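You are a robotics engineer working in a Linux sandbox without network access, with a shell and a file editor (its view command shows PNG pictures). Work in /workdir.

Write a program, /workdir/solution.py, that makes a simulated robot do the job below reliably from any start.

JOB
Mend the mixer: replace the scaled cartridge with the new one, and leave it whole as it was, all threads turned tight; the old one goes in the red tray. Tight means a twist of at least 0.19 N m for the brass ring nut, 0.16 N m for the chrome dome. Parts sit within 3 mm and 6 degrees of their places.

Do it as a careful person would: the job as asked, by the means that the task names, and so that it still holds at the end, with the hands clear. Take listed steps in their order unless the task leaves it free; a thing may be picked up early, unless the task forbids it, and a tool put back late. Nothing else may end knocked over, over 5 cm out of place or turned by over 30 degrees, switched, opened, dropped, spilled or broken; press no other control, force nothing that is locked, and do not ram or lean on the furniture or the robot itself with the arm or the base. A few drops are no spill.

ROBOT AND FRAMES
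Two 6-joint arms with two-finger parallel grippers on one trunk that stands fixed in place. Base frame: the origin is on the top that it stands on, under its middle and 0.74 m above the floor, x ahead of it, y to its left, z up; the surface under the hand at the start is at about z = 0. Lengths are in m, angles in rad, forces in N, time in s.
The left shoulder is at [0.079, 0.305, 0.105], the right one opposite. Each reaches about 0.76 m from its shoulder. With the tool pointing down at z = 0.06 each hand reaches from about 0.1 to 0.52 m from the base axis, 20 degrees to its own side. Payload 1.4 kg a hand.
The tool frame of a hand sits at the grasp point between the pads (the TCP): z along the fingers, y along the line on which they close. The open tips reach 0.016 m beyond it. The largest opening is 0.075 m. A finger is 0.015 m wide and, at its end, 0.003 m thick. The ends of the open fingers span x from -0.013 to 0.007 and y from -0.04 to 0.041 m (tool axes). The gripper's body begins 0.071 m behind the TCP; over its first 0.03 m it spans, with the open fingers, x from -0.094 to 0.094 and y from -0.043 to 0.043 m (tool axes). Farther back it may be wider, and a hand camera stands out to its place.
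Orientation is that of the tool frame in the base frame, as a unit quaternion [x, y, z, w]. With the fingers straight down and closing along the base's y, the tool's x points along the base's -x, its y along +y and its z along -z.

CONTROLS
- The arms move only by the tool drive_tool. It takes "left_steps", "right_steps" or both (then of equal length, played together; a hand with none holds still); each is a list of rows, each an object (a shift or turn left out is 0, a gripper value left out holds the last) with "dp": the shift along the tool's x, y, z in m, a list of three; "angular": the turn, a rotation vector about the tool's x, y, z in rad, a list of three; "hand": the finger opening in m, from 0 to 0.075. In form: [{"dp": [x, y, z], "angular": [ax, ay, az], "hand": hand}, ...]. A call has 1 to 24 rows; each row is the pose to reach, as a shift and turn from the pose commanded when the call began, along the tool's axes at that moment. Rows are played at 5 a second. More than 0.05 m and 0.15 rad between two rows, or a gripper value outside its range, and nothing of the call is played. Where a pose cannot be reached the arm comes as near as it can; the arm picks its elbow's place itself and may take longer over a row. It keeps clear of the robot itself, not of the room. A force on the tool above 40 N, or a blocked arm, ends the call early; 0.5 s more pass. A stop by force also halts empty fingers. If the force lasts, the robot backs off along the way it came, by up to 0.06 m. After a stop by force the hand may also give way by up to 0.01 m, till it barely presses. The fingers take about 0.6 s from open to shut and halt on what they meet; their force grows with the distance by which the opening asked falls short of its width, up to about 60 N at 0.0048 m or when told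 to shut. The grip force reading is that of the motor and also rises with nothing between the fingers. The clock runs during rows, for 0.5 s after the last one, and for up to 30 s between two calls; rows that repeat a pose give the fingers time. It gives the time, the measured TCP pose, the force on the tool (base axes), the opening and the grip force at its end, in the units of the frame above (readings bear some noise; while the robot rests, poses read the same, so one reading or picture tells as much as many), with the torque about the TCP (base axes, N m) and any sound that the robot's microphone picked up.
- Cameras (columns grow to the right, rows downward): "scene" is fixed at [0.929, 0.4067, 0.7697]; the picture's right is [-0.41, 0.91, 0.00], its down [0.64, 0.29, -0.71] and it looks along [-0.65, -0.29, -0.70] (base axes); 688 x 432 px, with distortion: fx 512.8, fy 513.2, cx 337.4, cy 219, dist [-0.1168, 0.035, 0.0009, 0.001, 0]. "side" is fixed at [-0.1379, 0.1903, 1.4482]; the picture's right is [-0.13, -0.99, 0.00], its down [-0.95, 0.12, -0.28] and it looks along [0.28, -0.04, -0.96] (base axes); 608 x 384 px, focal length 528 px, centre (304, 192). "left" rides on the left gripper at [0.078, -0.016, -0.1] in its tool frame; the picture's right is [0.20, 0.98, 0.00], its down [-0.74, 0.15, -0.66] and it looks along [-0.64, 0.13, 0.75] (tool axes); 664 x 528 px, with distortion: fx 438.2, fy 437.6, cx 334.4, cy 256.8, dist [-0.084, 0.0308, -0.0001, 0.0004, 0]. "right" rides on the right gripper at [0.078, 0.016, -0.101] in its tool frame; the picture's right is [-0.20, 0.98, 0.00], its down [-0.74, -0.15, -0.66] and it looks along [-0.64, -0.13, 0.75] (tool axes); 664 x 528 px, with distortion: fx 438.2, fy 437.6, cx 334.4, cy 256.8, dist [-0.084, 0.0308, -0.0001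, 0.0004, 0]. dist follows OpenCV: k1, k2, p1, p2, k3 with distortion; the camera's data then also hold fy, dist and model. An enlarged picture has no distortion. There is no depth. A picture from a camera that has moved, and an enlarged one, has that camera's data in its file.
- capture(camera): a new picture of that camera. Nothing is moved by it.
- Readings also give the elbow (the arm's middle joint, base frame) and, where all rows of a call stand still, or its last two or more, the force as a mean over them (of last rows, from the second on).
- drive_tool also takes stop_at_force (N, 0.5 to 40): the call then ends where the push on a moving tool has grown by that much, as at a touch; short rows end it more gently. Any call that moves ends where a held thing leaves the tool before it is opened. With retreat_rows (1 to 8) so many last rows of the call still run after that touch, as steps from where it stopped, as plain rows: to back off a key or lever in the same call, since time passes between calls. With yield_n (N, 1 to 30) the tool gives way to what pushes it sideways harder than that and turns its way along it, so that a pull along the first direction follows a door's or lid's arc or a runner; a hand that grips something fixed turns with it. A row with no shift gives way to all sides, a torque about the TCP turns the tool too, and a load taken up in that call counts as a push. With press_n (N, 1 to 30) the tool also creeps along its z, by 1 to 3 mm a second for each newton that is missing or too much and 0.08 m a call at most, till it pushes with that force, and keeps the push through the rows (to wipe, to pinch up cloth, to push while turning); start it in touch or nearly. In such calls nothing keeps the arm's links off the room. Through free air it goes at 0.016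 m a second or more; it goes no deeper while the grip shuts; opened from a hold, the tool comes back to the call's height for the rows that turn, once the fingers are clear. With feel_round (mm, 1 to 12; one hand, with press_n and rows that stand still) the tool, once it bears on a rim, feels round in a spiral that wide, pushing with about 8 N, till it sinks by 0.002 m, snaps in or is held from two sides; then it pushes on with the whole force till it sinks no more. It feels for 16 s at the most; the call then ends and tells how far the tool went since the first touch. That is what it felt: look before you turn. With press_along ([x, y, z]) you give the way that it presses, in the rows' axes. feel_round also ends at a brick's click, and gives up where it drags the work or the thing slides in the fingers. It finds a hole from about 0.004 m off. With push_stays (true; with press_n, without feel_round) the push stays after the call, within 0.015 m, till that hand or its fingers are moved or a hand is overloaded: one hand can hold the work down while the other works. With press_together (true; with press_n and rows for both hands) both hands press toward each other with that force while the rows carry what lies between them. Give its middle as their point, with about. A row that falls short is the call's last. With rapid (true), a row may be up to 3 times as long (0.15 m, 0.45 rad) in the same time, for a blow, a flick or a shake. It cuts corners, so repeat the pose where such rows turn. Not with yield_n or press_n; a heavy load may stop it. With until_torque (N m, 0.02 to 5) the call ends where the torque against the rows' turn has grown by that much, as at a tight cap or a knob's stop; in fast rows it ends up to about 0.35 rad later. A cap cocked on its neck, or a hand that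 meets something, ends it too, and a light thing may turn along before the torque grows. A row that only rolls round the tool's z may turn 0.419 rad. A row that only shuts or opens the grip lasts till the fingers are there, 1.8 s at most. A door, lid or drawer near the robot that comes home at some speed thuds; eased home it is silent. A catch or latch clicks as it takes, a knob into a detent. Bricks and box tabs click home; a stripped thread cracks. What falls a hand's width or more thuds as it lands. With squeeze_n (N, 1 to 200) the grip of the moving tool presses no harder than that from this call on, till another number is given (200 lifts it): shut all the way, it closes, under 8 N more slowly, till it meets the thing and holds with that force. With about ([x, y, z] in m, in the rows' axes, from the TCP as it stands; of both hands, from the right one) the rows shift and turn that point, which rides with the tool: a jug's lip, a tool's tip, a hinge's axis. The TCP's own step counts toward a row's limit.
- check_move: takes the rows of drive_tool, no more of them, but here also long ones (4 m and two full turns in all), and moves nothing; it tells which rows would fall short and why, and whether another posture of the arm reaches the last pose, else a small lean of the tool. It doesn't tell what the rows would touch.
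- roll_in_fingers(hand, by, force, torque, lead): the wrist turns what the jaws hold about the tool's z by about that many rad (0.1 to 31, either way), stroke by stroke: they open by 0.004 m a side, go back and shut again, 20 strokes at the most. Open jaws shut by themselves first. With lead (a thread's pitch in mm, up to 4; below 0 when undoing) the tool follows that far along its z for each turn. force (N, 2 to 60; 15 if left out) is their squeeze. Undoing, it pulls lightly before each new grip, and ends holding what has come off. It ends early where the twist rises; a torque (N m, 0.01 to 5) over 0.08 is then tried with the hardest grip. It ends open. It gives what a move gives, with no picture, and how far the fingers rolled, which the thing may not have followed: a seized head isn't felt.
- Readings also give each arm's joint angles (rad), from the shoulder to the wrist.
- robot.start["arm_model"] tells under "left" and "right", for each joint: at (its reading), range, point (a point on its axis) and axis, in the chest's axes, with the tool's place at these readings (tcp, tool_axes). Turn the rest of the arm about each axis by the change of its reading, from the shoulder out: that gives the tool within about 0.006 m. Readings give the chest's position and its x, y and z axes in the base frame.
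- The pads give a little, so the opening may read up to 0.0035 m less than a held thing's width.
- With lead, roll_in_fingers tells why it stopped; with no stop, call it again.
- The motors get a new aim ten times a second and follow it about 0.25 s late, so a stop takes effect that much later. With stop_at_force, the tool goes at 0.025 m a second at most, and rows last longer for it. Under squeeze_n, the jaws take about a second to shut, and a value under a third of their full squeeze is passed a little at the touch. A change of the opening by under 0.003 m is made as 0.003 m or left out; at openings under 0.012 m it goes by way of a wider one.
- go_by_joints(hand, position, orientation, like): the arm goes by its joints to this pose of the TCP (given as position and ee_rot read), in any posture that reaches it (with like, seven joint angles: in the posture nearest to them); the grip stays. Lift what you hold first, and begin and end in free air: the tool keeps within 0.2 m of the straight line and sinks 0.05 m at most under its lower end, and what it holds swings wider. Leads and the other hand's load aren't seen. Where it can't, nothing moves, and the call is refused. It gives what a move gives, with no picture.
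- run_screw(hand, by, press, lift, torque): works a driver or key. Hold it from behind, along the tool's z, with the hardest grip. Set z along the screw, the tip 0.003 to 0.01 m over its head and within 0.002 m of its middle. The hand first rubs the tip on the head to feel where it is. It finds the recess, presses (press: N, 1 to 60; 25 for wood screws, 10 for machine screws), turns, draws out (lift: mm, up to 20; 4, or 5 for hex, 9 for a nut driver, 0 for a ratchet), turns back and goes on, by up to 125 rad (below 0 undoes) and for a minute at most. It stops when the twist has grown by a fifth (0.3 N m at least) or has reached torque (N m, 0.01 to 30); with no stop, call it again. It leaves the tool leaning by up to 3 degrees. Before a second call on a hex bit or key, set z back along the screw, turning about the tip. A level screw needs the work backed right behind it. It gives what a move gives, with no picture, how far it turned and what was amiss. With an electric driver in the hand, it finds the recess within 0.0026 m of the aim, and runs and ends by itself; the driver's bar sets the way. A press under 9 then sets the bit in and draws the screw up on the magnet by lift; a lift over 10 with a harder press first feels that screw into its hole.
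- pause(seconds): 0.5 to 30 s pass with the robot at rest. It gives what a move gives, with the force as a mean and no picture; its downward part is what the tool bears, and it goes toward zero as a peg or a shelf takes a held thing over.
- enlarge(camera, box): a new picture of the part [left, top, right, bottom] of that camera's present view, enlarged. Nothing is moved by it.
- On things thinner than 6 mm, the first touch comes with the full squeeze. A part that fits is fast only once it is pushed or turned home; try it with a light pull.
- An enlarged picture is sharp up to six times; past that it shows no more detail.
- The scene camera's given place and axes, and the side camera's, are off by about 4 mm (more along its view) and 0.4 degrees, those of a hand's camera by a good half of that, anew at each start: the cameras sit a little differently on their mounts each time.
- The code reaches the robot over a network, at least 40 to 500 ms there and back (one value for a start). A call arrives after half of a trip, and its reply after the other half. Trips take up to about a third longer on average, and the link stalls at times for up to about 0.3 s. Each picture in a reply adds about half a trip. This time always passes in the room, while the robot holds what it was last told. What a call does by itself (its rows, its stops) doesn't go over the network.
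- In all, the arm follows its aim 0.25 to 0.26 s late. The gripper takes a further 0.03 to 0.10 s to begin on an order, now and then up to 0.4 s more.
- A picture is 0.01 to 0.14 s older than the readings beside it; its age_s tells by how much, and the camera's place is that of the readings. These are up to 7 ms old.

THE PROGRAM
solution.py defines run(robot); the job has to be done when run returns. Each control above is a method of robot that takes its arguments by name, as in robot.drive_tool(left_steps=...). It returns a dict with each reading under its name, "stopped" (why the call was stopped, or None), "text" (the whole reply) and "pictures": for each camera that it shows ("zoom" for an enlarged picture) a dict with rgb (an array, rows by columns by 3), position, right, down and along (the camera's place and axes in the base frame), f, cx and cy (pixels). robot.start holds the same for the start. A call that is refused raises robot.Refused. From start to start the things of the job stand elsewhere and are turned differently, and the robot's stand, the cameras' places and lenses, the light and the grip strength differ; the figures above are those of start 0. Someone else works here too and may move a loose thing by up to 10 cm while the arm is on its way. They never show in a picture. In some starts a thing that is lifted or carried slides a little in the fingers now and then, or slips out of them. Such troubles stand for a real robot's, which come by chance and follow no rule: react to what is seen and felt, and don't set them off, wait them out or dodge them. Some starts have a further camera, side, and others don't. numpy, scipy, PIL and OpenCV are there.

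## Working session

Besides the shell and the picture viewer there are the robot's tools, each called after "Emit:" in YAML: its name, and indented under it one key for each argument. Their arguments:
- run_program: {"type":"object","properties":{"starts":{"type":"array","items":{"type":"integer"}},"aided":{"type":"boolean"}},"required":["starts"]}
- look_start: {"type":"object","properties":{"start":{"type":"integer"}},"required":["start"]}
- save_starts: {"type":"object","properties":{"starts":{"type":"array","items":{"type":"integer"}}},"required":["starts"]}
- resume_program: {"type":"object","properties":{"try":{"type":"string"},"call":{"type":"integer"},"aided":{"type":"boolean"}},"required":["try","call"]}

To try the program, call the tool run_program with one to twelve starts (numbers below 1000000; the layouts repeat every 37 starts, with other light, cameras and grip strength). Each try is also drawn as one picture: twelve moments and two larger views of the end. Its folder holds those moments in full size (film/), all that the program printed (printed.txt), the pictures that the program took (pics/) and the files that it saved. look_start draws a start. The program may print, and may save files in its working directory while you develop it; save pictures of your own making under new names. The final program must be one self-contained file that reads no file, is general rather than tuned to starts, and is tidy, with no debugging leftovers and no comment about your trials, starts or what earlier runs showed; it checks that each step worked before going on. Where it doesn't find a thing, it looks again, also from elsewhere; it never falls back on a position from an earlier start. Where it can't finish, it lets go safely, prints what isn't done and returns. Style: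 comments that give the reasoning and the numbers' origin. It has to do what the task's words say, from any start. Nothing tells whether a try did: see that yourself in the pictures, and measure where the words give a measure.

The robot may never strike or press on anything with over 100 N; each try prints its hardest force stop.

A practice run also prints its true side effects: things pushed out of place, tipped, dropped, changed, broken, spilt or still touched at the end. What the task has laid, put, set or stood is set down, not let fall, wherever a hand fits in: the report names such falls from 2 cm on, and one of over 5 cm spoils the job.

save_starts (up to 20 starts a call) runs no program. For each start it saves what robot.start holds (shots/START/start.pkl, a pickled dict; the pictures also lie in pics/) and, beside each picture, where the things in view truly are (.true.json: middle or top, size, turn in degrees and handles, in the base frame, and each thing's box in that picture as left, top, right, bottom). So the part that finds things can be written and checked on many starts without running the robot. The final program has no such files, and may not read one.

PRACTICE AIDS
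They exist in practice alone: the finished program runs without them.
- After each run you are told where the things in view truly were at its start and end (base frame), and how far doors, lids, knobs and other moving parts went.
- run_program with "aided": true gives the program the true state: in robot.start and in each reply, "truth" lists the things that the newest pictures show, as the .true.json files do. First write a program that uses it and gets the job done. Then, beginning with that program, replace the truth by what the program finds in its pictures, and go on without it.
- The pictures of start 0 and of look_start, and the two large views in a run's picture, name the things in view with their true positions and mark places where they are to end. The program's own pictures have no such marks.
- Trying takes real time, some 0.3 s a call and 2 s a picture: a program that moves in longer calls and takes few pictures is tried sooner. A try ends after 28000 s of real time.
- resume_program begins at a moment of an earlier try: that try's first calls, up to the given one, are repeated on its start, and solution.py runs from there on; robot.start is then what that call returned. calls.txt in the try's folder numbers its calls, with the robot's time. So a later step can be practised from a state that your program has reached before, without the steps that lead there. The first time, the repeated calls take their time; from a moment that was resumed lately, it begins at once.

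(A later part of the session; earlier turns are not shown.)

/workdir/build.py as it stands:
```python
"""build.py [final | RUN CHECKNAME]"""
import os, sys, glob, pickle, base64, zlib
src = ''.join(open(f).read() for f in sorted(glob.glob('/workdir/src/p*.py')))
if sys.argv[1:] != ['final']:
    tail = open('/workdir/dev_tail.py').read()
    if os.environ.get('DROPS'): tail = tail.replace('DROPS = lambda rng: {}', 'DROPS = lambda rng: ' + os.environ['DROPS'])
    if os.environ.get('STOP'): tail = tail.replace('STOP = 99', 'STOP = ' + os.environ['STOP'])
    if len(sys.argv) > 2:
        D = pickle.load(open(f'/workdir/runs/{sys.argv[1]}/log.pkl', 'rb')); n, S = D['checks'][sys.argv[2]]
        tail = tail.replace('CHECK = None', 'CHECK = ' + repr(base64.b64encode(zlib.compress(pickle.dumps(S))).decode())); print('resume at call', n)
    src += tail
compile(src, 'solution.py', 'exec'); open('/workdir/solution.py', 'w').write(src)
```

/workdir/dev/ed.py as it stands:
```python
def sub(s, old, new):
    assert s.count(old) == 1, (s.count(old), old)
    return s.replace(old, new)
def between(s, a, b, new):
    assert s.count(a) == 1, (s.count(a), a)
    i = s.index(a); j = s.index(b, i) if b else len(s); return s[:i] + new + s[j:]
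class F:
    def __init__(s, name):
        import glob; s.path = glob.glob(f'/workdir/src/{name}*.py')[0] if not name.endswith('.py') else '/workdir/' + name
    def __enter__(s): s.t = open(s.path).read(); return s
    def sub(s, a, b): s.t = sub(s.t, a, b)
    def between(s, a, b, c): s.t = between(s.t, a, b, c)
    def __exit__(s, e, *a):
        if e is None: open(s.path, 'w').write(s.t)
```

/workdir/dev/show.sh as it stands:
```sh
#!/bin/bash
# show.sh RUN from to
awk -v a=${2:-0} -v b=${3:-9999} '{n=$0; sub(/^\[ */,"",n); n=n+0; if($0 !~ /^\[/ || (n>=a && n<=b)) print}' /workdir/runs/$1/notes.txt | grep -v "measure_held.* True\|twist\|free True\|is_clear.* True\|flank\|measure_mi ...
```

Emit:
run_program:
  starts: [183,184,185,186,187,188,189,190,191,192,193,194]
  aided: true

```text
start 183: the program ran to its end; ended at 819 s after 492 calls; force stops 0; side effects: none; picture: runs/048_start183/film.png
truly, at the start (base frame, m): new cartridge middle [0.244, 0.366, 0.047], turned -32.0 degrees; chrome dome middle [0.335, 0.195, 0.126], turned -180.0 degrees; tap lever middle [0.299, 0.195, 0.152], turned -180.0 degrees; scrap top [0.36, 0.345, 0.014], turned -90.0 degrees; red tray middle [0.36, 0.345, 0.023], turned -90.0 degrees; basin mixer middle [0.317, 0.195, 0.064], turned -180.0 degrees; basin mixer leaflet middle [0.584, -0.218, 0.133], turned -96.0 degrees; tap board middle [0.32, 0.12, 0.005], turned -90.0 degrees; yellow t-shirt middle [0.49, 0.532, 0.022], its own corners (two of the hem, then the upper outer ends) [[0.513, 0.481, 0.003], [0.484, 0.536, 0.002], [0.552, 0.564, 0.001], [0.375, 0.488, 0.002]], the middle of its top edge [0.455, 0.577, 0.002], 22% lying open
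truly, at the end (base frame, m): new cartridge middle [0.336, 0.194, 0.113], turned 180.0 degrees; chrome dome middle [0.335, 0.195, 0.126], turned 21.0 degrees; tap lever middle [0.299, 0.195, 0.152], turned 180.0 degrees; scaled cartridge middle [0.362, 0.343, 0.051], turned -165.0 degrees; scrap top [0.36, 0.345, 0.014], turned -90.0 degrees; basin mixer middle [0.317, 0.195, 0.064], turned 180.0 degrees; basin mixer leaflet middle [0.584, -0.218, 0.133], turned -96.0 degrees; tap board middle [0.32, 0.12, 0.005], turned -90.0 degrees; red tray middle [0.36, 0.345, 0.023], turned -90.0 degrees; yellow t-shirt middle [0.49, 0.532, 0.022], its own corners (two of the hem, then the upper outer ends) [[0.513, 0.481, 0.003], [0.484, 0.536, 0.002], [0.552, 0.564, 0.001], [0.375, 0.488, 0.002]], the middle of its top edge [0.455, 0.577, 0.002], 22% lying open
The mixer is mended.
calls 492 views 47 real 1242 cpu 36

start 184: the program ran to its end; ended at 973 s after 530 calls; force stops 0; side effects: none; picture: runs/048_start184/film.png
truly, at the start (base frame, m): new cartridge middle [0.136, 0.451, 0.018], turned -90.0 degrees; chrome dome middle [0.382, 0.248, 0.126], turned 161.0 degrees; tap lever middle [0.348, 0.26, 0.152], turned 161.0 degrees; scrap top [0.36, 0.445, 0.014], turned -90.0 degrees; red tray middle [0.36, 0.445, 0.023], turned -90.0 degrees; basin mixer middle [0.365, 0.254, 0.064], turned 161.0 degrees; tap board middle [0.32, 0.22, 0.005], turned -90.0 degrees; basin mixer leaflet middle [0.61, -0.114, 0.133], turned -89.0 degrees; yellow t-shirt middle [0.49, 0.632, 0.022], its own corners (two of the hem, then the upper outer ends) [[0.513, 0.581, 0.003], [0.484, 0.636, 0.002], [0.552, 0.664, 0.001], [0.375, 0.588, 0.002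]], the middle of its top edge [0.455, 0.677, 0.002], 22% lying open; iron middle [0.741, -0.52, 0.196], turned -90.0 degrees
truly, at the end (base frame, m): new cartridge middle [0.383, 0.246, 0.113], turned 161.0 degrees; chrome dome middle [0.382, 0.247, 0.126], turned 152.0 degrees; tap lever middle [0.348, 0.259, 0.152], turned 162.0 degrees; scaled cartridge middle [0.359, 0.444, 0.051], turned -151.0 degrees; scrap top [0.36, 0.445, 0.014], turned -90.0 degrees; basin mixer middle [0.365, 0.253, 0.064], turned 161.0 degrees; tap board middle [0.32, 0.22, 0.005], turned -90.0 degrees; red tray middle [0.36, 0.445, 0.023], turned -90.0 degrees; basin mixer leaflet middle [0.61, -0.114, 0.133], turned -89.0 degrees; iron middle [0.741, -0.52, 0.196], turned -90.0 degrees; yellow t-shirt middle [0.49, 0.632, 0.022], its own corners (two of the hem, then the upper outer ends) [[0.513, 0.581, 0.003], [0.484, 0.636, 0.002], [0.552, 0.664, 0.001], [0.375, 0.588, 0.002]], the middle of its top edge [0.455, 0.677, 0.002], 22% lying open
truly, parts that move: iron heat dial turns from 0 (shut) to 270 (open) degrees: 0 at the start, 0 to 0 on the way, 0 at the end
The mixer is mended.
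calls 530 views 45 real 1431 cpu 34

start 185: the program ran to its end; ended at 818 s after 453 calls; force stops 0; side effects: none; picture: runs/048_start185/film.png
truly, at the start (base frame, m): new cartridge middle [0.232, 0.484, 0.047], turned 71.0 degrees; chrome dome middle [0.382, 0.247, 0.126], turned 161.0 degrees; tap lever middle [0.348, 0.259, 0.152], turned 161.0 degrees; scrap top [0.36, 0.445, 0.014], turned -90.0 degrees; red tray middle [0.36, 0.445, 0.023], turned -90.0 degrees; basin mixer middle [0.365, 0.253, 0.064], turned 161.0 degrees; tap board middle [0.32, 0.22, 0.005], turned -90.0 degrees; basin mixer leaflet middle [0.581, -0.092, 0.133], turned -88.0 degrees; yellow t-shirt middle [0.49, 0.632, 0.022], its own corners (two of the hem, then the upper outer ends) [[0.513, 0.581, 0.003], [0.484, 0.636, 0.002], [0.552, 0.664, 0.001], [0.375, 0.588, 0.002]], the middle of its top edge [0.455, 0.677, 0.002], 22% lying open
truly, at the end (base frame, m): new cartridge middle [0.383, 0.246, 0.113], turned 162.0 degrees; chrome dome middle [0.383, 0.247, 0.126], turned -10.0 degrees; tap lever middle [0.348, 0.257, 0.152], turned 163.0 degrees; scaled cartridge middle [0.36, 0.443, 0.051], turned -150.0 degrees; scrap top [0.361, 0.445, 0.014], turned -90.0 degrees; basin mixer middle [0.366, 0.253, 0.064], turned 161.0 degrees; tap board middle [0.321, 0.22, 0.005], turned -90.0 degrees; red tray middle [0.361, 0.445, 0.023], turned -90.0 degrees; basin mixer leaflet middle [0.581, -0.092, 0.133], turned -88.0 degrees; yellow t-shirt middle [0.49, 0.632, 0.022], its own corners (two of the hem, then the upper outer ends) [[0.513, 0.581, 0.003], [0.484, 0.636, 0.002], [0.552, 0.664, 0.001], [0.375, 0.588, 0.002]], the middle of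 its top edge [0.455, 0.677, 0.002], 22% lying open
truly, parts that move: iron heat dial turns from 0 (shut) to 270 (open) degrees: 0 at the start, 0 to 0 on the way, 0 at the end
The mixer is mended.
calls 453 views 41 real 1256 cpu 34

start 186: the program ran to its end; ended at 850 s after 460 calls; force stops 0; side effects: none; picture: runs/048_start186/film.png
truly, at the start (base frame, m): new cartridge middle [0.212, 0.409, 0.047], turned 83.0 degrees; chrome dome middle [0.382, 0.247, 0.126], turned 161.0 degrees; tap lever middle [0.348, 0.259, 0.152], turned 161.0 degrees; scrap top [0.36, 0.445, 0.014], turned -90.0 degrees; red tray middle [0.36, 0.445, 0.023], turned -90.0 degrees; basin mixer middle [0.365, 0.253, 0.064], turned 161.0 degrees; tap board middle [0.32, 0.22, 0.005], turned -90.0 degrees; basin mixer leaflet middle [0.595, -0.063, 0.133], turned -93.0 degrees; yellow t-shirt middle [0.49, 0.632, 0.022], its own corners (two of the hem, then the upper outer ends) [[0.513, 0.581, 0.003], [0.484, 0.636, 0.002], [0.552, 0.664, 0.001], [0.375, 0.588, 0.002]], the middle of its top edge [0.455, 0.677, 0.002], 22% lying open
truly, at the end (base frame, m): new cartridge middle [0.383, 0.245, 0.113], turned 163.0 degrees; chrome dome middle [0.382, 0.246, 0.126], turned 2.0 degrees; tap lever middle [0.348, 0.258, 0.152], turned 161.0 degrees; scaled cartridge middle [0.359, 0.442, 0.051], turned -150.0 degrees; scrap top [0.36, 0.445, 0.014], turned -90.0 degrees; basin mixer middle [0.365, 0.252, 0.064], turned 161.0 degrees; tap board middle [0.32, 0.22, 0.005], turned -90.0 degrees; red tray middle [0.36, 0.445, 0.023], turned -90.0 degrees; basin mixer leaflet middle [0.595, -0.063, 0.133], turned -93.0 degrees; yellow t-shirt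 middle [0.49, 0.632, 0.022], its own corners (two of the hem, then the upper outer ends) [[0.513, 0.581, 0.003], [0.484, 0.636, 0.002], [0.552, 0.664, 0.001], [0.375, 0.588, 0.002]], the middle of its top edge [0.455, 0.677, 0.002], 22% lying open
truly, parts that move: iron heat dial turns from 0 (shut) to 270 (open) degrees: 0 at the start, 0 to 0 on the way, 0 at the end
The mixer is mended.
calls 460 views 43 real 1311 cpu 32

start 187: the program ran to its end; ended at 761 s after 465 calls; force stops 0; side effects: none; picture: runs/048_start187/film.png
truly, at the start (base frame, m): new cartridge middle [0.194, 0.442, 0.047], turned 3.0 degrees; chrome dome middle [0.382, 0.247, 0.126], turned 161.0 degrees; tap lever middle [0.348, 0.259, 0.152], turned 161.0 degrees; scrap top [0.36, 0.445, 0.014], turned -90.0 degrees; red tray middle [0.36, 0.445, 0.023], turned -90.0 degrees; basin mixer middle [0.365, 0.253, 0.064], turned 161.0 degrees; tap board middle [0.32, 0.22, 0.005], turned -90.0 degrees; basin mixer leaflet middle [0.594, -0.117, 0.133], turned -91.0 degrees; yellow t-shirt middle [0.49, 0.632, 0.022], its own corners (two of the hem, then the upper outer ends) [[0.513, 0.581, 0.003], [0.484, 0.636, 0.002], [0.552, 0.664, 0.001], [0.375, 0.588, 0.002]], the middle of its top edge [0.455, 0.677, 0.002], 22% lying open; iron middle [0.741, -0.52, 0.196], turned -90.0 degrees
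truly, at the end (base frame, m): new cartridge middle [0.383, 0.246, 0.113], turned 161.0 degrees; chrome dome middle [0.382, 0.247, 0.126], turned -13.0 degrees; tap lever middle [0.348, 0.258, 0.152], turned 162.0 degrees; scaled cartridge middle [0.361, 0.444, 0.051], turned -149.0 degrees; scrap top [0.36, 0.445, 0.014], turned -90.0 degrees; basin mixer middle [0.365, 0.253, 0.064], turned 161.0 degrees; tap board middle [0.32, 0.22, 0.005], turned -90.0 degrees; basin mixer leaflet middle [0.594, -0.117, 0.133], turned -91.0 degrees; red tray middle [0.36, 0.445, 0.023], turned -90.0 degrees; iron middle [0.741, -0.52, 0.196], turned -90.0 degrees; yellow t-shirt middle [0.49, 0.632, 0.022], its own corners (two of the hem, then the upper outer ends) [[0.513, 0.581, 0.003], [0.484, 0.636, 0.002], [0.552, 0.664, 0.001], [0.375, 0.588, 0.002]], the middle of its top edge [0.455, 0.677, 0.002], 22% lying open
truly, parts that move: iron heat dial turns from 0 (shut) to 270 (open) degrees: 0 at the start, 0 to 0 on the way, 0 at the end
The mixer is mended.
calls 465 views 42 real 1189 cpu 32

start 188: the program ran to its end; ended at 1499 s after 802 calls; force stops 0; side effects: none; picture: runs/048_start188/film.png
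truly, at the start (base frame, m): new cartridge middle [0.137, 0.23, 0.017], turned 85.0 degrees; chrome dome middle [0.335, 0.195, 0.126], turned -180.0 degrees; tap lever middle [0.299, 0.195, 0.152], turned -180.0 degrees; scrap top [0.36, 0.345, 0.014], turned -90.0 degrees; red tray middle [0.36, 0.345, 0.023], turned -90.0 degrees; basin mixer middle [0.317, 0.195, 0.064], turned -180.0 degrees; tap board middle [0.32, 0.12, 0.005], turned -90.0 degrees; basin mixer leaflet middle [0.593, -0.146, 0.133], turned -95.0 degrees; yellow t-shirt middle [0.49, 0.532, 0.022], its own corners (two of the hem, then the upper outer ends) [[0.513, 0.481, 0.003], [0.484, 0.536, 0.002], [0.552, 0.564, 0.001], [0.375, 0.488, 0.002]], the middle of its top edge [0.455, 0.577, 0.002], 22% lying open; fuse box board middle [0.363, 0.23, -0.193], turned -90.0 degrees
truly, at the end (base frame, m): new cartridge middle [0.335, 0.194, 0.113], turned -179.0 degrees; chrome dome middle [0.335, 0.195, 0.126], turned 158.0 degrees; tap lever middle [0.299, 0.195, 0.152], turned -180.0 degrees; scaled cartridge middle [0.359, 0.343, 0.051], turned -165.0 degrees; scrap top [0.36, 0.345, 0.014], turned -90.0 degrees; basin mixer middle [0.317, 0.195, 0.064], turned 180.0 degrees; tap board middle [0.32, 0.12, 0.005], turned -90.0 degrees; basin mixer leaflet middle [0.593, -0.146, 0.133], turned -95.0 degrees; red tray middle [0.36, 0.345, 0.023], turned -90.0 degrees; fuse box board middle [0.363, 0.23, -0.193], turned -90.0 degrees; yellow t-shirt middle [0.49, 0.532, 0.022], its own corners (two of the hem, then the upper outer ends) [[0.513, 0.481, 0.003], [0.484, 0.536, 0.002], [0.552, 0.564, 0.001], [0.375, 0.488, 0.002]], the middle of its top edge [0.455, 0.577, 0.002], 22% lying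 open
Trying again, because a move ended early: stopped in row 5 (left hand): the held thing left the tool; the commanded pose is now the measured one.
Trying again, because a move ended early: stopped in row 5 (left hand): the held thing left the tool; the commanded pose is now the measured one.
Trying again, because a move ended early: stopped in row 5 (left hand): the held thing left the tool; the commanded pose is now the measured one.
Trying again, because a move ended early: stopped in row 5 (left hand): the held thing left the tool; the commanded pose is now the measured one.
Trying again, because a move ended early: stopped in row 5 (left hand): the held thing left the tool; the commanded pose is now the measured one.
The mixer is mended.
calls 802 views 100 real 1934 cpu 162

start 189: the program ran to its end; ended at 925 s after 533 calls; force stops 0; side effects: none; picture: runs/048_start189/film.png
truly, at the start (base frame, m): new cartridge middle [0.215, 0.383, 0.047], turned 29.0 degrees; chrome dome middle [0.335, 0.195, 0.126], turned -180.0 degrees; tap lever middle [0.299, 0.195, 0.152], turned -180.0 degrees; scrap top [0.36, 0.345, 0.014], turned -90.0 degrees; red tray middle [0.36, 0.345, 0.023], turned -90.0 degrees; basin mixer middle [0.317, 0.195, 0.064], turned -180.0 degrees; basin mixer leaflet middle [0.589, -0.236, 0.133], turned -86.0 degrees; tap board middle [0.32, 0.12, 0.005], turned -90.0 degrees; yellow t-shirt middle [0.49, 0.532, 0.022], its own corners (two of the hem, then the upper outer ends) [[0.513, 0.481, 0.003], [0.484, 0.536, 0.002], [0.552, 0.564, 0.001], [0.375, 0.488, 0.002]], the middle of its top edge [0.455, 0.577, 0.002], 22% lying open
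truly, at the end (base frame, m): new cartridge middle [0.336, 0.195, 0.113], turned -179.0 degrees; chrome dome middle [0.336, 0.196, 0.126], turned -3.0 degrees; tap lever middle [0.3, 0.195, 0.152], turned -178.0 degrees; scaled cartridge middle [0.36, 0.34, 0.051], turned -166.0 degrees; scrap top [0.36, 0.345, 0.014], turned -90.0 degrees; basin mixer middle [0.318, 0.196, 0.064], turned -179.0 degrees; basin mixer leaflet middle [0.589, -0.236, 0.133], turned -86.0 degrees; tap board middle [0.32, 0.12, 0.005], turned -90.0 degrees; red tray middle [0.36, 0.345, 0.023], turned -90.0 degrees; yellow t-shirt middle [0.49, 0.532, 0.022], its own corners (two of the hem, then the upper outer ends) [[0.513, 0.481, 0.003], [0.484, 0.536, 0.002], [0.552, 0.564, 0.001], [0.375, 0.488, 0.002]], the middle of its top edge [0.455, 0.577, 0.002], 22% lying open
Trying again, because a move ended early: stopped in row 5 (left hand): the held thing left the tool; the commanded pose is now the measured one.
The mixer is mended.
calls 533 views 58 real 1374 cpu 47

start 190: the program ran to its end; ended at 713 s after 447 calls; force stops 0; side effects: none; picture: runs/048_start190/film.png
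truly, at the start (base frame, m): new cartridge middle [0.2, 0.356, 0.047], turned 134.0 degrees; chrome dome middle [0.335, 0.195, 0.126], turned -180.0 degrees; tap lever middle [0.299, 0.195, 0.152], turned -180.0 degrees; scrap top [0.36, 0.345, 0.014], turned -90.0 degrees; red tray middle [0.36, 0.345, 0.023], turned -90.0 degrees; basin mixer middle [0.317, 0.195, 0.064], turned -180.0 degrees; basin mixer leaflet middle [0.593, -0.186, 0.133], turned -91.0 degrees; tap board middle [0.32, 0.12, 0.005], turned -90.0 degrees; yellow t-shirt middle [0.49, 0.532, 0.022], its own corners (two of the hem, then the upper outer ends) [[0.513, 0.481, 0.003], [0.484, 0.536, 0.002], [0.552, 0.564, 0.001], [0.375, 0.488, 0.002]], the middle of its top edge [0.455, 0.577, 0.002], 22% lying open
truly, at the end (base frame, m): new cartridge middle [0.335, 0.194, 0.113], turned 180.0 degrees; chrome dome middle [0.335, 0.195, 0.126], turned 14.0 degrees; tap lever middle [0.299, 0.195, 0.152], turned -179.0 degrees; scaled cartridge middle [0.36, 0.343, 0.051], turned -165.0 degrees; scrap top [0.36, 0.345, 0.014], turned -90.0 degrees; basin mixer middle [0.317, 0.195, 0.064], turned 180.0 degrees; tap board middle [0.32, 0.12, 0.005], turned -90.0 degrees; basin mixer leaflet middle [0.593, -0.186, 0.133], turned -91.0 degrees; red tray middle [0.36, 0.345, 0.023], turned -90.0 degrees; yellow t-shirt middle [0.49, 0.532, 0.022], its own corners (two of the hem, then the upper outer ends) [[0.513, 0.481, 0.003], [0.484, 0.536, 0.002], [0.552, 0.564, 0.001], [0.375, 0.488, 0.002]], the middle of its top edge [0.455, 0.577, 0.002], 22% lying open
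The mixer is mended.
calls 447 views 46 real 1131 cpu 36

start 191: the program ran to its end; ended at 1009 s after 604 calls; force stops 0; side effects: none; picture: runs/048_start191/film.png
truly, at the start (base frame, m): new cartridge middle [0.133, 0.405, 0.017], turned -86.0 degrees; chrome dome middle [0.382, 0.247, 0.126], turned 161.0 degrees; tap lever middle [0.348, 0.259, 0.152], turned 161.0 degrees; scrap top [0.36, 0.445, 0.014], turned -90.0 degrees; red tray middle [0.36, 0.445, 0.023], turned -90.0 degrees; basin mixer middle [0.365, 0.253, 0.064], turned 161.0 degrees; tap board middle [0.32, 0.22, 0.005], turned -90.0 degrees; basin mixer leaflet middle [0.587, -0.12, 0.133], turned -92.0 degrees; yellow t-shirt middle [0.49, 0.632, 0.022], its own corners (two of the hem, then the upper outer ends) [[0.513, 0.581, 0.003], [0.484, 0.636, 0.002], [0.552, 0.664, 0.001], [0.375, 0.588, 0.002]], the middle of its top edge [0.455, 0.677, 0.002], 22% lying open
truly, at the end (base frame, m): new cartridge middle [0.383, 0.246, 0.113], turned 161.0 degrees; chrome dome middle [0.383, 0.247, 0.126], turned -15.0 degrees; tap lever middle [0.349, 0.258, 0.152], turned 161.0 degrees; scaled cartridge middle [0.36, 0.445, 0.051], turned -150.0 degrees; scrap top [0.36, 0.445, 0.014], turned -90.0 degrees; basin mixer middle [0.366, 0.253, 0.064], turned 161.0 degrees; tap board middle [0.321, 0.22, 0.005], turned -90.0 degrees; basin mixer leaflet middle [0.587, -0.12, 0.133], turned -92.0 degrees; red tray middle [0.36, 0.445, 0.023], turned -90.0 degrees; yellow t-shirt middle [0.49, 0.632, 0.022], its own corners (two of the hem, then the upper outer ends) [[0.513, 0.581, 0.003], [0.484, 0.636, 0.002], [0.552, 0.664, 0.001], [0.375, 0.588, 0.002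]], the middle of its top edge [0.455, 0.677, 0.002], 22% lying open
Trying again, because the new cartridge does not go home.
The mixer is mended.
calls 604 views 51 real 1478 cpu 37

start 192: the program ran to its end; ended at 922 s after 548 calls; force stops 0; side effects: none; picture: runs/048_start192/film.png
truly, at the start (base frame, m): new cartridge middle [0.131, 0.443, 0.018], turned -85.0 degrees; chrome dome middle [0.382, 0.247, 0.126], turned 161.0 degrees; tap lever middle [0.348, 0.259, 0.152], turned 161.0 degrees; scrap top [0.36, 0.445, 0.014], turned -90.0 degrees; red tray middle [0.36, 0.445, 0.023], turned -90.0 degrees; basin mixer middle [0.365, 0.253, 0.064], turned 161.0 degrees; tap board middle [0.32, 0.22, 0.005], turned -90.0 degrees; basin mixer leaflet middle [0.613, -0.133, 0.133], turned -91.0 degrees; yellow t-shirt middle [0.49, 0.632, 0.022], its own corners (two of the hem, then the upper outer ends) [[0.513, 0.581, 0.003], [0.484, 0.636, 0.002], [0.552, 0.664, 0.001], [0.375, 0.588, 0.002]], the middle of its top edge [0.455, 0.677, 0.002], 22% lying open; iron middle [0.741, -0.52, 0.196], turned -90.0 degrees
truly, at the end (base frame, m): new cartridge middle [0.383, 0.246, 0.113], turned 161.0 degrees; chrome dome middle [0.383, 0.247, 0.126], turned 165.0 degrees; tap lever middle [0.348, 0.258, 0.152], turned 162.0 degrees; scaled cartridge middle [0.363, 0.445, 0.051], turned -150.0 degrees; scrap top [0.36, 0.445, 0.014], turned -90.0 degrees; basin mixer middle [0.366, 0.253, 0.064], turned 161.0 degrees; tap board middle [0.32, 0.22, 0.005], turned -90.0 degrees; basin mixer leaflet middle [0.613, -0.133, 0.133], turned -91.0 degrees; red tray middle [0.36, 0.445, 0.023], turned -90.0 degrees; iron middle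 [0.741, -0.52, 0.196], turned -90.0 degrees; yellow t-shirt middle [0.49, 0.632, 0.022], its own corners (two of the hem, then the upper outer ends) [[0.513, 0.581, 0.003], [0.484, 0.636, 0.002], [0.552, 0.664, 0.001], [0.375, 0.588, 0.002]], the middle of its top edge [0.455, 0.677, 0.002], 22% lying open
truly, parts that move: iron heat dial turns from 0 (shut) to 270 (open) degrees: 0 at the start, 0 to 0 on the way, 0 at the end
The mixer is mended.
calls 548 views 48 real 1364 cpu 35

start 193: the program ran to its end; ended at 788 s after 491 calls; force stops 0; side effects: none; picture: runs/048_start193/film.png
truly, at the start (base frame, m): new cartridge middle [0.215, 0.496, 0.047], turned -75.0 degrees; chrome dome middle [0.382, 0.247, 0.126], turned 161.0 degrees; tap lever middle [0.348, 0.259, 0.152], turned 161.0 degrees; scrap top [0.36, 0.445, 0.014], turned -90.0 degrees; red tray middle [0.36, 0.445, 0.023], turned -90.0 degrees; basin mixer middle [0.365, 0.253, 0.064], turned 161.0 degrees; tap board middle [0.32, 0.22, 0.005], turned -90.0 degrees; basin mixer leaflet middle [0.571, -0.045, 0.133], turned -89.0 degrees; yellow t-shirt middle [0.49, 0.632, 0.022], its own corners (two of the hem, then the upper outer ends) [[0.513, 0.581, 0.003], [0.484, 0.636, 0.002], [0.552, 0.664, 0.001], [0.375, 0.588, 0.002]], the middle of its top edge [0.455, 0.677, 0.002], 22% lying open; iron middle [0.741, -0.52, 0.196], turned -90.0 degrees
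truly, at the end (base frame, m): new cartridge middle [0.383, 0.246, 0.113], turned 161.0 degrees; chrome dome middle [0.383, 0.247, 0.126], turned -15.0 degrees; tap lever middle [0.348, 0.258, 0.152], turned 162.0 degrees; scaled cartridge middle [0.362, 0.444, 0.051], turned -149.0 degrees; scrap top [0.361, 0.445, 0.014], turned -90.0 degrees; basin mixer middle [0.366, 0.253, 0.064], turned 161.0 degrees; tap board middle [0.32, 0.22, 0.005], turned -90.0 degrees; red tray middle [0.361, 0.445, 0.023], turned -90.0 degrees; basin mixer leaflet middle [0.571, -0.045, 0.133], turned -89.0 degrees; iron middle [0.741, -0.52, 0.196], turned -90.0 degrees
truly, parts that move: iron heat dial turns from 0 (shut) to 270 (open) degrees: 0 at the start, 0 to 0 on the way, 0 at the end
Trying again, because a move ended early: stopped in row 2 (left hand): the held thing left the tool; the commanded pose is now the measured one.
The mixer is mended.
calls 491 views 52 real 1239 cpu 45

start 194: the program ran to its end; ended at 830 s after 485 calls; force stops 0; side effects: none; picture: runs/048_start194/film.png
truly, at the start (base frame, m): new cartridge middle [0.14, 0.453, 0.018], turned -87.0 degrees; chrome dome middle [0.382, 0.247, 0.126], turned 161.0 degrees; tap lever middle [0.348, 0.259, 0.152], turned 161.0 degrees; scrap top [0.36, 0.445, 0.014], turned -90.0 degrees; red tray middle [0.36, 0.445, 0.023], turned -90.0 degrees; basin mixer middle [0.365, 0.253, 0.064], turned 161.0 degrees; tap board middle [0.32, 0.22, 0.005], turned -90.0 degrees; basin mixer leaflet middle [0.594, -0.136, 0.133], turned -95.0 degrees; yellow t-shirt middle [0.49, 0.632, 0.022], its own corners (two of the hem, then the upper outer ends) [[0.513, 0.581,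 0.003], [0.484, 0.636, 0.002], [0.552, 0.664, 0.001], [0.375, 0.588, 0.002]], the middle of its top edge [0.455, 0.677, 0.002], 22% lying open; iron middle [0.741, -0.52, 0.196], turned -90.0 degrees; iron heat dial middle [0.742, -0.535, 0.199], turned to 0.0 degrees (shut 0.0, open 270.0)
truly, at the end (base frame, m): new cartridge middle [0.382, 0.246, 0.113], turned 162.0 degrees; chrome dome middle [0.382, 0.247, 0.126], turned -15.0 degrees; tap lever middle [0.348, 0.258, 0.152], turned 162.0 degrees; scaled cartridge middle [0.358, 0.442, 0.051], turned -150.0 degrees; scrap top [0.36, 0.445, 0.014], turned -90.0 degrees; basin mixer middle [0.365, 0.253, 0.064], turned 161.0 degrees; tap board middle [0.32, 0.22, 0.005], turned -90.0 degrees; basin mixer leaflet middle [0.594, -0.136, 0.133], turned -95.0 degrees; red tray middle [0.36, 0.445, 0.023], turned -90.0 degrees; iron middle [0.741, -0.52, 0.196], turned -90.0 degrees; iron heat dial middle [0.742, -0.535, 0.199], turned to 0.0 degrees (shut 0.0, open 270.0); yellow t-shirt middle [0.49, 0.632, 0.022], its own corners (two of the hem, then the upper outer ends) [[0.513, 0.581, 0.003], [0.484, 0.636, 0.002], [0.552, 0.664, 0.001], [0.375, 0.588, 0.002]], the middle of its top edge [0.455, 0.677, 0.002], 22% lying open
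truly, parts that move: iron heat dial turns from 0 (shut) to 270 (open) degrees: 0 at the start, 0 to 0 on the way, 0 at the end
The mixer is mended.
calls 485 views 45 real 1255 cpu 34
```

```bash
cd /workdir; python dev/sum.py 048
```

```text
183 survey 50 picks new2 nut1 dome1 lever1 | presses 6 short 0 exc 0 minscore 0.41 recog 1 tw 0.40 0.34 | false | moved | rec
184 survey 44 picks new4 nut1 dome1 lever1 | presses 6 short 0 exc 0 minscore 0.45 recog 1 tw 0.38 0.37 | false | moved | rec
185 survey 41 picks new2 nut1 dome1 lever1 | presses 6 short 0 exc 0 minscore 0.5 recog 1 tw 0.39 0.34 | false | moved | rec
186 survey 43 picks new2 nut1 dome1 lever1 | presses 6 short 0 exc 0 minscore 0.41 recog 1 tw 0.46 0.39 | false | moved | rec
187 survey 45 picks new2 nut1 dome1 lever1 | presses 6 short 0 exc 0 minscore 0.39 recog 1 tw 0.37 0.36 | false | moved | rec
188 survey 43 picks lever10 new3 nut1 dome1 | presses 6 short 1 exc 0 minscore 0.4 recog 7 tw 0.39 0.53 | false :lever | moved | rec row 5 slip' row 5 slip' row 5 slip' row 5 slip' row 5 slip'
189 survey 50 picks new3 nut1 dome1 lever1 | presses 6 short 0 exc 0 minscore 0.41 recog 2 tw 0.39 0.36 | false | moved | rec row 5 slip'
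190 survey 51 picks new1 nut1 dome1 lever1 | presses 6 short 0 exc 0 minscore 0.38 recog 1 tw 0.41 0.48 | false | moved | rec
191 survey 42 picks new4 nut1 dome1 lever1 | presses 9 short 0 exc 0 minscore 0.38 recog 1 tw 0.47 0.42 | false | moved | rec the new cartridge does not go home'
192 survey 45 picks new4 nut1 dome1 lever1 | presses 6 short 1 exc 0 minscore 0.37 recog 1 tw 0.45 0.39 | false | moved | rec
193 survey 42 picks nut2 new1 dome1 lever1 | presses 7 short 0 exc 0 minscore 0.4 recog 3 tw 0.49 0.35 | false | moved | rec row 2 slip'
194 survey 43 picks new3 nut1 dome1 lever1 | presses 6 short 0 exc 0 minscore 0.44 recog 1 tw 0.39 0.44 | false | moved | rec
```

```bash
cd /workdir; dev/show.sh 048_start188 40 400 190
```

```text
[ 43] e1 recognise new v18 0.67 [] M[-163.1 33.6 16.5] y-95 t90 | T[-198. 35. -8.] y-95 t90
[ 43] == remove lever t=None cpu=19
[ 51] closed w=43.9 T[ -0. 0. 136.] y0 t0
[ 52] ! heard: pop
[ 54] ! heard: thud stopped in row 5 slip
[ 54] RECOVER [' row 5 slip'] w=0.0 z=186 T[ -55.6 -148.8 2. ] y-26 t176
[ 66] e3 places lever v23 15 [] d=[ -74.1 -139.8 25.9] ; d=[-79. -20.1 32.7] ; d=[ 92.4 -17.5 28.1] | T[ -55.6 -148.8 2. ] y-26 t176
[ 72] e4 recognise lever v26 0.68 [] M[ -54.4 -147.8 35.5] y-25 t176 | T[ -55.6 -148.8 2. ] y-26 t176
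[ 72] pick lever pad [-0. -0. 11.] z [-4. -0. 9.2] access 1.00
[ 76] e5 measure lever v27 True [0.68] M[ -53.7 -148. 35.3] y-24 t177 | T[ -55.6 -148.8 2. ] y-26 t176
[ 83] press from -> short -1.1 lag -1.1 F=-0.3 w=62.4 
[ 86] closed w=44.1 T[ -55.6 -148.8 2. ] y-26 t176
[ 95] press from M[-102.8 -131.7 48.3] y-15 t180 | T[-104.2 -131.3 16. ] y-15 t179 -> short -0.2 lag -0.1 F=-0.4 w=44.1 T[-104.2 -130.3 7. ] y-15 t180
[ 98] == remove chrome dome t=192.2 cpu=37
[108] closed w=45.4 T[ 0. 0. 118.] y0 t0
[113] closed w=45.6 T[ 0. 0. 119.] y-178 t0
[118] closed w=45.6 T[ 0. 0. 120.] y4 t0
[132] press from M[ -14.9 -131.5 17.6] y-45 t0 | T[ -15. -131. 18.] y141 t0 -> short 1.2 lag 1.2 F=3.0 w=45.4 T[ -15. -132. 10.] y141 t0
[135] == remove ring nut t=264.6 cpu=38
[145] closed w=35.7 T[ 0. 0. 112.] y0 t0
[150] closed w=35.7 T[ 0. 0. 113.] y-178 t0
[155] closed w=35.5 T[ 0. 0. 114.] y7 t0
[160] closed w=35.5 T[ 0. 0. 115.] y-171 t0
[165] closed w=35.7 T[ 0. 0. 115.] y11 t0
[170] closed w=35.7 T[ 0. 0. 116.] y-169 t0
[185] press from M[-101. -249.1 18.2] y-44 t0 | T[-104. -247. 17.] y-33 t1 -> short 2.2 lag 2.3 F=6.8 w=35.3 T[-104. -247. 10.] y-33 t0
[188] == remove scaled cartridge t=380.1 cpu=42
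[198] closed w=8.6 T[ 0. -1. 76.] y0 t0
[203] e16 tray_stayed v34 True [] 
[209] press from M[ 27.2 149.1 23.9] y14 t0 | T[ 26. 147. 23.] y15 t0 -> short 1.8 lag 1.8 F=9.6 w=8.4 T[ 24. 148. 14.] y15 t0
[213] e17 measure old v35 True [0.53] M[ 25.7 150.1 13.9] y15 t0 | T[ 24. 148. 14.] y15 t0
[213] == fit new cartridge t=None cpu=43
[220] pick new pad [-0. 0. 16.] z [ 9.3 -0.6 -3.6] access 0.83
[225] e18 measure new v36 True [0.46] M[-160.8 34.4 17.8] y-96 t90 | T[-198. 35. -8.] y-95 t90
[232] press from -> short 1.5 lag 1.5 F=6.0 w=54.4 
[236] closed w=35.7 T[-200. 44. -8.] y-112 t90
[247] press from M[-87.2 190.1 35.2] y155 t90 | T[-103. 156. 7.] y-38 t93 -> short 3.0 lag 3.1 F=12.5 w=35.7 T[-103. 157. 5.] y-26 t90
[253] pick new pad [-0. 0. 53.] z [ 6.9 -1.2 -7.2] access 1.00
[258] e21 measure new v38 True [0.47] M[-86. 193. 29.1] y153 t90 | T[-103. 157. 6.] y-26 t90
[265] press from -> short 0.8 lag 0.8 F=1.0 w=36.5 
[268] closed w=23.3 T[-103. 157. 6.] y-27 t90
[280] press from M[-103.8 156.8 19.6] y105 t0 | T[-103. 154. 18.] y85 t1 -> short 2.6 lag 2.6 F=4.9 w=23.3 T[-103. 154. 10.] y85 t0
[290] e24 measure new v40 True [0.41] M[-103.4 155.2 12.3] y105 t0 | T[-103. 154. 10.] y85 t0
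[294] e25 measure new v41 True [0.42] M[-103.5 155.4 12.1] y83 t0 | T[-103. 154. 10.] y85 t0
[298] e26 measure new v42 True [0.4] M[-104.1 156.4 12.9] y81 t0 | T[-103. 154. 10.] y85 t0
[302] e27 measure new v43 True [0.53] M[-103. 155.7 12.8] y83 t0 | T[-103. 154. 10.] y85 t0
[306] e28 measure new v44 True [0.47] M[-103.1 155.8 11.9] y83 t0 | T[-103. 154. 10.] y85 t0
[306] key True M[-103.1 155.8 11.9] y83 t0 T[-103. 154. 10.] y85 t0
[309] pick new pad [ 0. 0. 68.7] z [-3.4 0. -9.4] access 1.00
[314] e29 measure new v45 True [0.51] M[-102.2 155.5 10.8] y83 t0 | T[-103. 154. 10.] y85 t0
[320] press from -> short 0.7 lag 0.8 F=1.4 w=35.1 
[322] closed w=8.6 T[-102. 154. 10.] y84 t0
[342] press from M[ 0.1 -0.1 121.7] y0 t0 | T[ -1. -2. 121.] y1 t1 -> short 3.3 lag 3.3 F=7.3 w=8.4 T[ 0. -2. 98.] y1 t1
[358] press from M[ 0.7 -0.6 98. ] y0 t1 | T[ 0. -2. 98.] y1 t1 -> short 8.2 lag 8.2 F=22.5 w=8.4 T[ 1. -1. 76.] y1 t1
[361] == fit ring nut t=624.8 cpu=50
[364] pick nut pad [-0. -0. 18.7] z [-3.3 0.9 -9.4] access 1.00
[368] e32 measure nut v47 True [0.69] M[-105.7 -243.4 10.8] y-45 t0 | T[-104. -247. 10.] y-33 t0
[374] press from -> short 1.5 lag 1.5 F=0.2 w=61.5 
[377] closed w=35.3 T[-104. -246. 10.] y-33 t0
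[398] press from M[ -0.9 -0.1 140.1] y-7 t0 | T[ -3. 1. 138.] y5 t3 -> short 0.9 lag 0.9 F=-0.6 w=35.1 T[ 1. 0. 116.] y8 t8
```

```bash
cd /workdir; dev/show.sh 048_start191 290 440 210; grep -n "flank" runs/048_start191/notes.txt
```

```text
[300] press from M[ 0.1 -0.6 122.5] y-0 t0 | T[ 1. -0.1 120. ] y1 t0 -> short 5.8 lag 5.8 F=12.8 w=8.4 T[ -0. -1.1 100. ] y0 t0
[310] press from M[ -0.2 -1.4 101.3] y-0 t0 | T[ -0. -1.1 100. ] y0 t0 -> short 24.3 lag 12.4 F=23.0 w=8.4 T[ 3. -2.1 92. ] y0 t6
[310] RECOVER ['the new cartridge does not go home'] w=8.4 z=167 T[ 3. -2.1 92. ] y0 t6
[322] press from M[-152.3 116.3 18.9] y49 t0 | T[-151. 114.9 16. ] y50 t3 -> short 2.9 lag 3.4 F=12.6 w=8.3 T[-146. 113.9 10. ] y50 t3
[330] e30 measure new v39 True [0.43] M[-149. 113.1 12.6] y49 t0 | T[-148. 112.9 10. ] y49 t0
[334] e31 measure new v40 True [0.38] M[-149. 113.5 12.9] y49 t0 | T[-148. 112.9 10. ] y49 t0
[338] e32 measure new v41 True [0.45] M[-149.1 113. 12.7] y49 t0 | T[-148. 112.9 10. ] y49 t0
[338] key True M[-149.1 113. 12.7] y47 t0 T[-148. 112.9 10. ] y49 t0
[341] pick new pad [ 0. -0. 68.7] z [-3.4 0. -9.4] access 1.00
[346] e33 measure new v42 True [0.5] M[-148.5 113.5 11. ] y47 t0 | T[-148. 112.9 10. ] y49 t0
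[353] press from -> short -0.1 lag -0.1 F=1.9 w=35.0 
[357] closed w=8.5 T[-147. 111.9 10. ] y48 t0
[378] press from M[ 0.3 -0. 122.7] y-0 t0 | T[ 2. 0.9 120. ] y1 t1 -> short 5.3 lag 5.3 F=11.7 w=8.4 T[-1. -0.1 99. ] y0 t1
[394] press from M[ -0.9 -0.4 101.1] y-0 t1 | T[-1. -0.1 99. ] y0 t1 -> short 8.4 lag 8.4 F=22.7 w=8.4 T[-0. -1.1 76. ] y0 t0
[397] == fit ring nut t=656.7 cpu=33
[397] pick nut pad [-0. 0. 18.7] z [ 3.3 0.9 -9.4] access 1.00
[401] e36 measure nut v44 True [0.64] M[ -33.3 -139.6 12.2] y154 t0 | T[ -32. -140.1 10. ] y166 t0
[407] press from -> short 0.5 lag 0.6 F=1.1 w=61.5 
[411] closed w=35.1 T[ -31. -139.1 10. ] y167 t1
[428] press from M[ 0.7 -0.4 139.2] y173 t0 | T[ -1. -1.1 136. ] y-174 t3 -> short 15.2 lag 7.0 F=13.3 w=35.1 T[ -3. -1.1 131. ] y-173 t2
56:[258]   flank 17.5
58:[262]   flank 17.5
60:[266]   flank 19.5
76:[334]   flank 17.7
78:[338]   flank 19.5
```

```bash
cd /workdir; dev/show.sh 048_start188 500 810 190; dev/show.sh 048_start191 268 300 190;  dev/show.sh 048_start191 428 460 190
```

```text
[507] == fit lever t=896.8 cpu=54
[507] pick lever pad [-0. 0. 11.] z [4.8 0. 8.8] access 1.00
[512] e38 measure lever v51 True [0.63] M[-107.5 -130.2 38.5] y-15 t180 | T[-104.1 -130.7 2. ] y-14 t178
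[519] press from -> short 0.2 lag 0.2 F=0.1 w=62.6 
[521] closed w=44.1 T[-105.1 -130.7 2. ] y-14 t178
[523] ! stopped in row 5 slip
[523] RECOVER [' row 5 slip'] w=0.0 z=184 T[-103.8 -148.1 2. ] y-18 t178
[536] e39 places lever v55 11 [] d=[-122.7 -144.9 24.4] ; d=[-67.7 -30.3 34.8] ; d=[-74. 21. 32.2] | T[-103.8 -148.1 2. ] y-18 t178
[543] e40 recognise lever v58 0.59 [] M[-106. -147.9 35.6] y-19 t178 | T[-103.8 -148.1 2. ] y-18 t178
[543] pick lever pad [-0. 0. 11.] z [4.3 0. 9. ] access 1.00
[547] e41 measure lever v59 True [0.61] M[-107.6 -147.8 38. ] y-19 t177 | T[-103.8 -148.1 2. ] y-18 t178
[554] press from -> short 1.6 lag 1.6 F=-0.1 w=61.9 
[557] closed w=44.1 T[-103.8 -148.1 2. ] y-18 t178
[559] drag slant 2.70 True
[565] closed w=44.3 T[ -38. -131.9 3. ] y-177 t75
[570] press from M[-101. -133.6 10.8] y179 t1 | T[ -90. -133.4 10. ] y179 t0 -> short 3.9 lag 1.7 F=18.2 w=44.3 T[ -90. -133.4 10. ] y179 t0
[573] dragged True M[-105.1 -131. 10. ] y179 t0 T[ -90. -132.7 10. ] y178 t0
[573] pick lever pad [-0. 0. 14.7] z [ 3.4 0. -9.4] access 1.00
[578] e43 measure lever v61 False [0.36] M[-105.1 -131. 10. ] y179 t0 | T[ -90. -132.7 10. ] y178 t0
[589] e44 places lever v65 13 [] d=[ -76.8 -134.6 25.9] ; d=[-83.8 -33.6 32.5] ; d=[ 98.1 -45.6 25.9] | T[ -90. -132.7 10. ] y178 t0
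[596] e45 recognise lever v68 0.64 [] M[ -92.1 -134.8 9. ] y177 t3 | T[ -90. -132.7 10. ] y178 t0
[596] pick lever pad [ 0. -0. 14.7] z [ 3.4 -0. -9.4] access 1.00
[600] e46 measure lever v69 True [0.59] M[ -92.8 -133.9 9.5] y177 t0 | T[ -90. -132.7 10. ] y178 t0
[606] press from -> short -0.2 lag -0.2 F=1.0 w=71.0 
[608] closed w=44.1 T[ -90. -133.4 10. ] y179 t0
[619] press from M[-105. -132.6 17.7] y29 t0 | T[-101.8 -133. 17. ] y30 t1 -> short 0.6 lag 0.6 F=-1.6 w=44.1 T[-102.8 -132. 9. ] y30 t1
[622] pick lever pad [ 0. 0. 14.7] z [-3.4 0. -9.4] access 1.00
[628] e49 measure lever v71 True [0.59] M[-104.6 -131.7 9. ] y29 t0 | T[-103.8 -132. 10. ] y30 t0
[635] press from -> short -1.2 lag -1.2 F=0.6 w=71.0 
[638] closed w=44.1 T[-103.5 -132.5 10. ] y29 t0
[639] ! stopped in row 5 slip
[639] RECOVER [' row 5 slip'] w=0.0 z=81 T[ -86.4 -131.1 10. ] y21 t0
[652] e50 places lever v75 11 [] d=[-101.8 -134.5 25.2] ; d=[-69.5 -33.5 36. ] ; d=[ 48.9 -45.1 37.5] | T[ -86.4 -131.1 10. ] y21 t0
[658] e51 recognise lever v78 0.66 [] M[ -88.3 -131.2 5.4] y20 t2 | T[ -86.4 -131.1 10. ] y21 t0
[658] pick lever pad [ 0. 0. 14.7] z [-3.4 0. -9.4] access 1.00
[662] e52 measure lever v79 True [0.57] M[ -88. -131.6 9.3] y19 t0 | T[ -86.4 -131.1 10. ] y21 t0
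[669] press from -> short 0.6 lag 0.6 F=0.6 w=71.0 
[671] closed w=44.1 T[ -86.4 -131.1 10. ] y21 t0
[672] ! stopped in row 5 slip
[672] RECOVER [' row 5 slip'] w=4.6 z=79 T[ -76.9 -136.9 -20. ] y13 t24
[685] e53 places lever v83 9 [] d=[ -95.9 -139.4 25.5] ; d=[-47.4 -30.7 34.7] ; d=[-8.2 58.4 32.7] | T[ -76.9 -136.9 -20. ] y13 t24
[691] e54 recognise lever v86 0.65 [] M[ -76.2 -135.1 16.7] y13 t24 | T[ -76.9 -136.9 -20. ] y13 t24
[691] pick lever pad [ 0. 0. 14.7] z [-3.4 -0. -9.4] access 1.00
[696] e55 measure lever v87 True [0.56] M[ -73.5 -135.5 17.5] y13 t24 | T[ -76.9 -136.9 -20. ] y13 t24
[703] press from -> short -0.6 lag -0.6 F=0.4 w=70.3 
[707] closed w=44.1 T[ -76.9 -135.9 -20. ] y13 t24
[710] ! stopped in row 5 slip
[710] RECOVER [' row 5 slip'] w=0.0 z=188 T[ 61.7 -72.1 -16. ] y76 t22
[722] e56 places lever v91 15 [] d=[ 51.8 -96.5 27. ] ; d=[-70. -31.4 35.2] ; d=[ 2.8 142.6 29.9] | T[ 61.7 -72.1 -16. ] y76 t22
[729] e57 recognise lever v94 0.7 [] M[ 62.3 -70.9 19.5] y75 t21 | T[ 61.7 -72.1 -16. ] y76 t22
[729] pick lever pad [ 0. -0. 18.1] z [-2. -0. -9.8] access 0.72
[734] e58 measure lever v95 True [0.65] M[ 61.6 -68.3 19.5] y75 t21 | T[ 61.7 -72.1 -16. ] y76 t22
[741] press from -> short 0.9 lag 0.9 F=0.2 w=70.6 
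[746] closed w=44.1 T[ 63.7 -74.1 -16. ] y76 t21
[755] press from M[-104.3 -128.4 16.1] y29 t0 | T[-102.8 -130. 19. ] y30 t1 -> short 0.2 lag 0.1 F=-0.5 w=44.1 T[-101.8 -131. 11. ] y30 t1
[758] pick lever pad [ 0. 0. 14.7] z [-3.4 0. -9.4] access 1.00
[764] e61 measure lever v97 True [0.59] M[-103.4 -130.8 9.4] y28 t0 | T[-102.8 -131. 10. ] y30 t0
[770] press from -> short 0.2 lag 0.2 F=0.3 w=71.0 
[773] closed w=44.1 T[-102.5 -131.5 10. ] y29 t0
[790] press from M[ -0.3 0.3 155.3] y-0 t0 | T[ -1. -1. 153.] y0 t1 -> short 1.5 lag 1.5 F=2.3 w=44.1 T[ -1. 0. 136.] y0 t1
[795] ! heard: snap
[795] press from M[ 0.3 0.3 137.4] y-0 t0 | T[ -1. 0. 136.] y0 t1 -> short 9.0 lag 7.1 F=19.3 w=44.1 T[ -0. 0. 135.] y0 t0
[272] e25 measure new v36 True [0.62] M[-150.8 -200.2 10.2] y-140 t0 | T[-151. -200.1 10. ] y-138 t0
[279] press from -> short 2.1 lag 2.1 F=1.5 w=35.0 
[282] closed w=8.4 T[-151. -200.1 10. ] y-139 t0
[300] press from M[ 0.1 -0.6 122.5] y-0 t0 | T[ 1. -0.1 120. ] y1 t0 -> short 5.8 lag 5.8 F=12.8 w=8.4 T[ -0. -1.1 100. ] y0 t0
[428] press from M[ 0.7 -0.4 139.2] y173 t0 | T[ -1. -1.1 136. ] y-174 t3 -> short 15.2 lag 7.0 F=13.3 w=35.1 T[ -3. -1.1 131. ] y-173 t2
[441] press from M[ 2.7 0.4 139.3] y173 t0 | T[ 1. -1.1 137. ] y-172 t2 -> short 1.4 lag 1.4 F=5.7 w=35.1 T[ -0. -0.1 117. ] y-172 t0
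[446] closed w=35.6 T[ -0. -0.1 117. ] y-172 t0
[451] closed w=35.6 T[ -0. -0.1 116. ] y7 t0
[457] closed w=35.6 T[ -0. -0.1 115. ] y-173 t0
```

```bash
cd /workdir/dev; cat > e64.py <<'E'
from ed import F
with F('p6') as f:
    f.sub('''        """Carry out a step, starting it afresh after a mishap or a picture that defeats the fits."""
        for attempt in range(6):''','''        """Carry out a step, starting it afresh after a mishap or a picture that defeats the fits.

        A part that is regripped several times may slip each time, so the limit is generous.
        """
        for attempt in range(12):''')
E
grep -n "range(12):" ../src/p6_job.py || python e64.py; cd ..; grep -n -A8 "def persist" src/p6_job.py; DROPS="dict([(rng.choice(['remove_lever','remove_dome','remove_nut','remove_old']), rng.choice([0, rng.uniform(0.1,1)])), (rng.choice(['fit_new','fit_nut','fit_dome','fit_lever']), rng.choice([0, rng.uniform(0.1,1)]))])" python build.py; grep -n "^DROPS" solution.py
```

```text
791:    def persist(self, step, *parts):
792-        """Carry out a step, starting it afresh after a mishap or a picture that defeats the fits.
793-
794-        A part that is regripped several times may slip each time, so the limit is generous.
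795-        """
796-        for attempt in range(12):
797-            self.attempt = attempt
798-            try:
799-                if attempt:
2822:DROPS = lambda rng: dict([(rng.choice(['remove_lever','remove_dome','remove_nut','remove_old']), rng.choice([0, rng.uniform(0.1,1)])), (rng.choice(['fit_new','fit_nut','fit_dome','fit_lever']), rng.choice([0, rng.uniform(0.1,1)]))])
```

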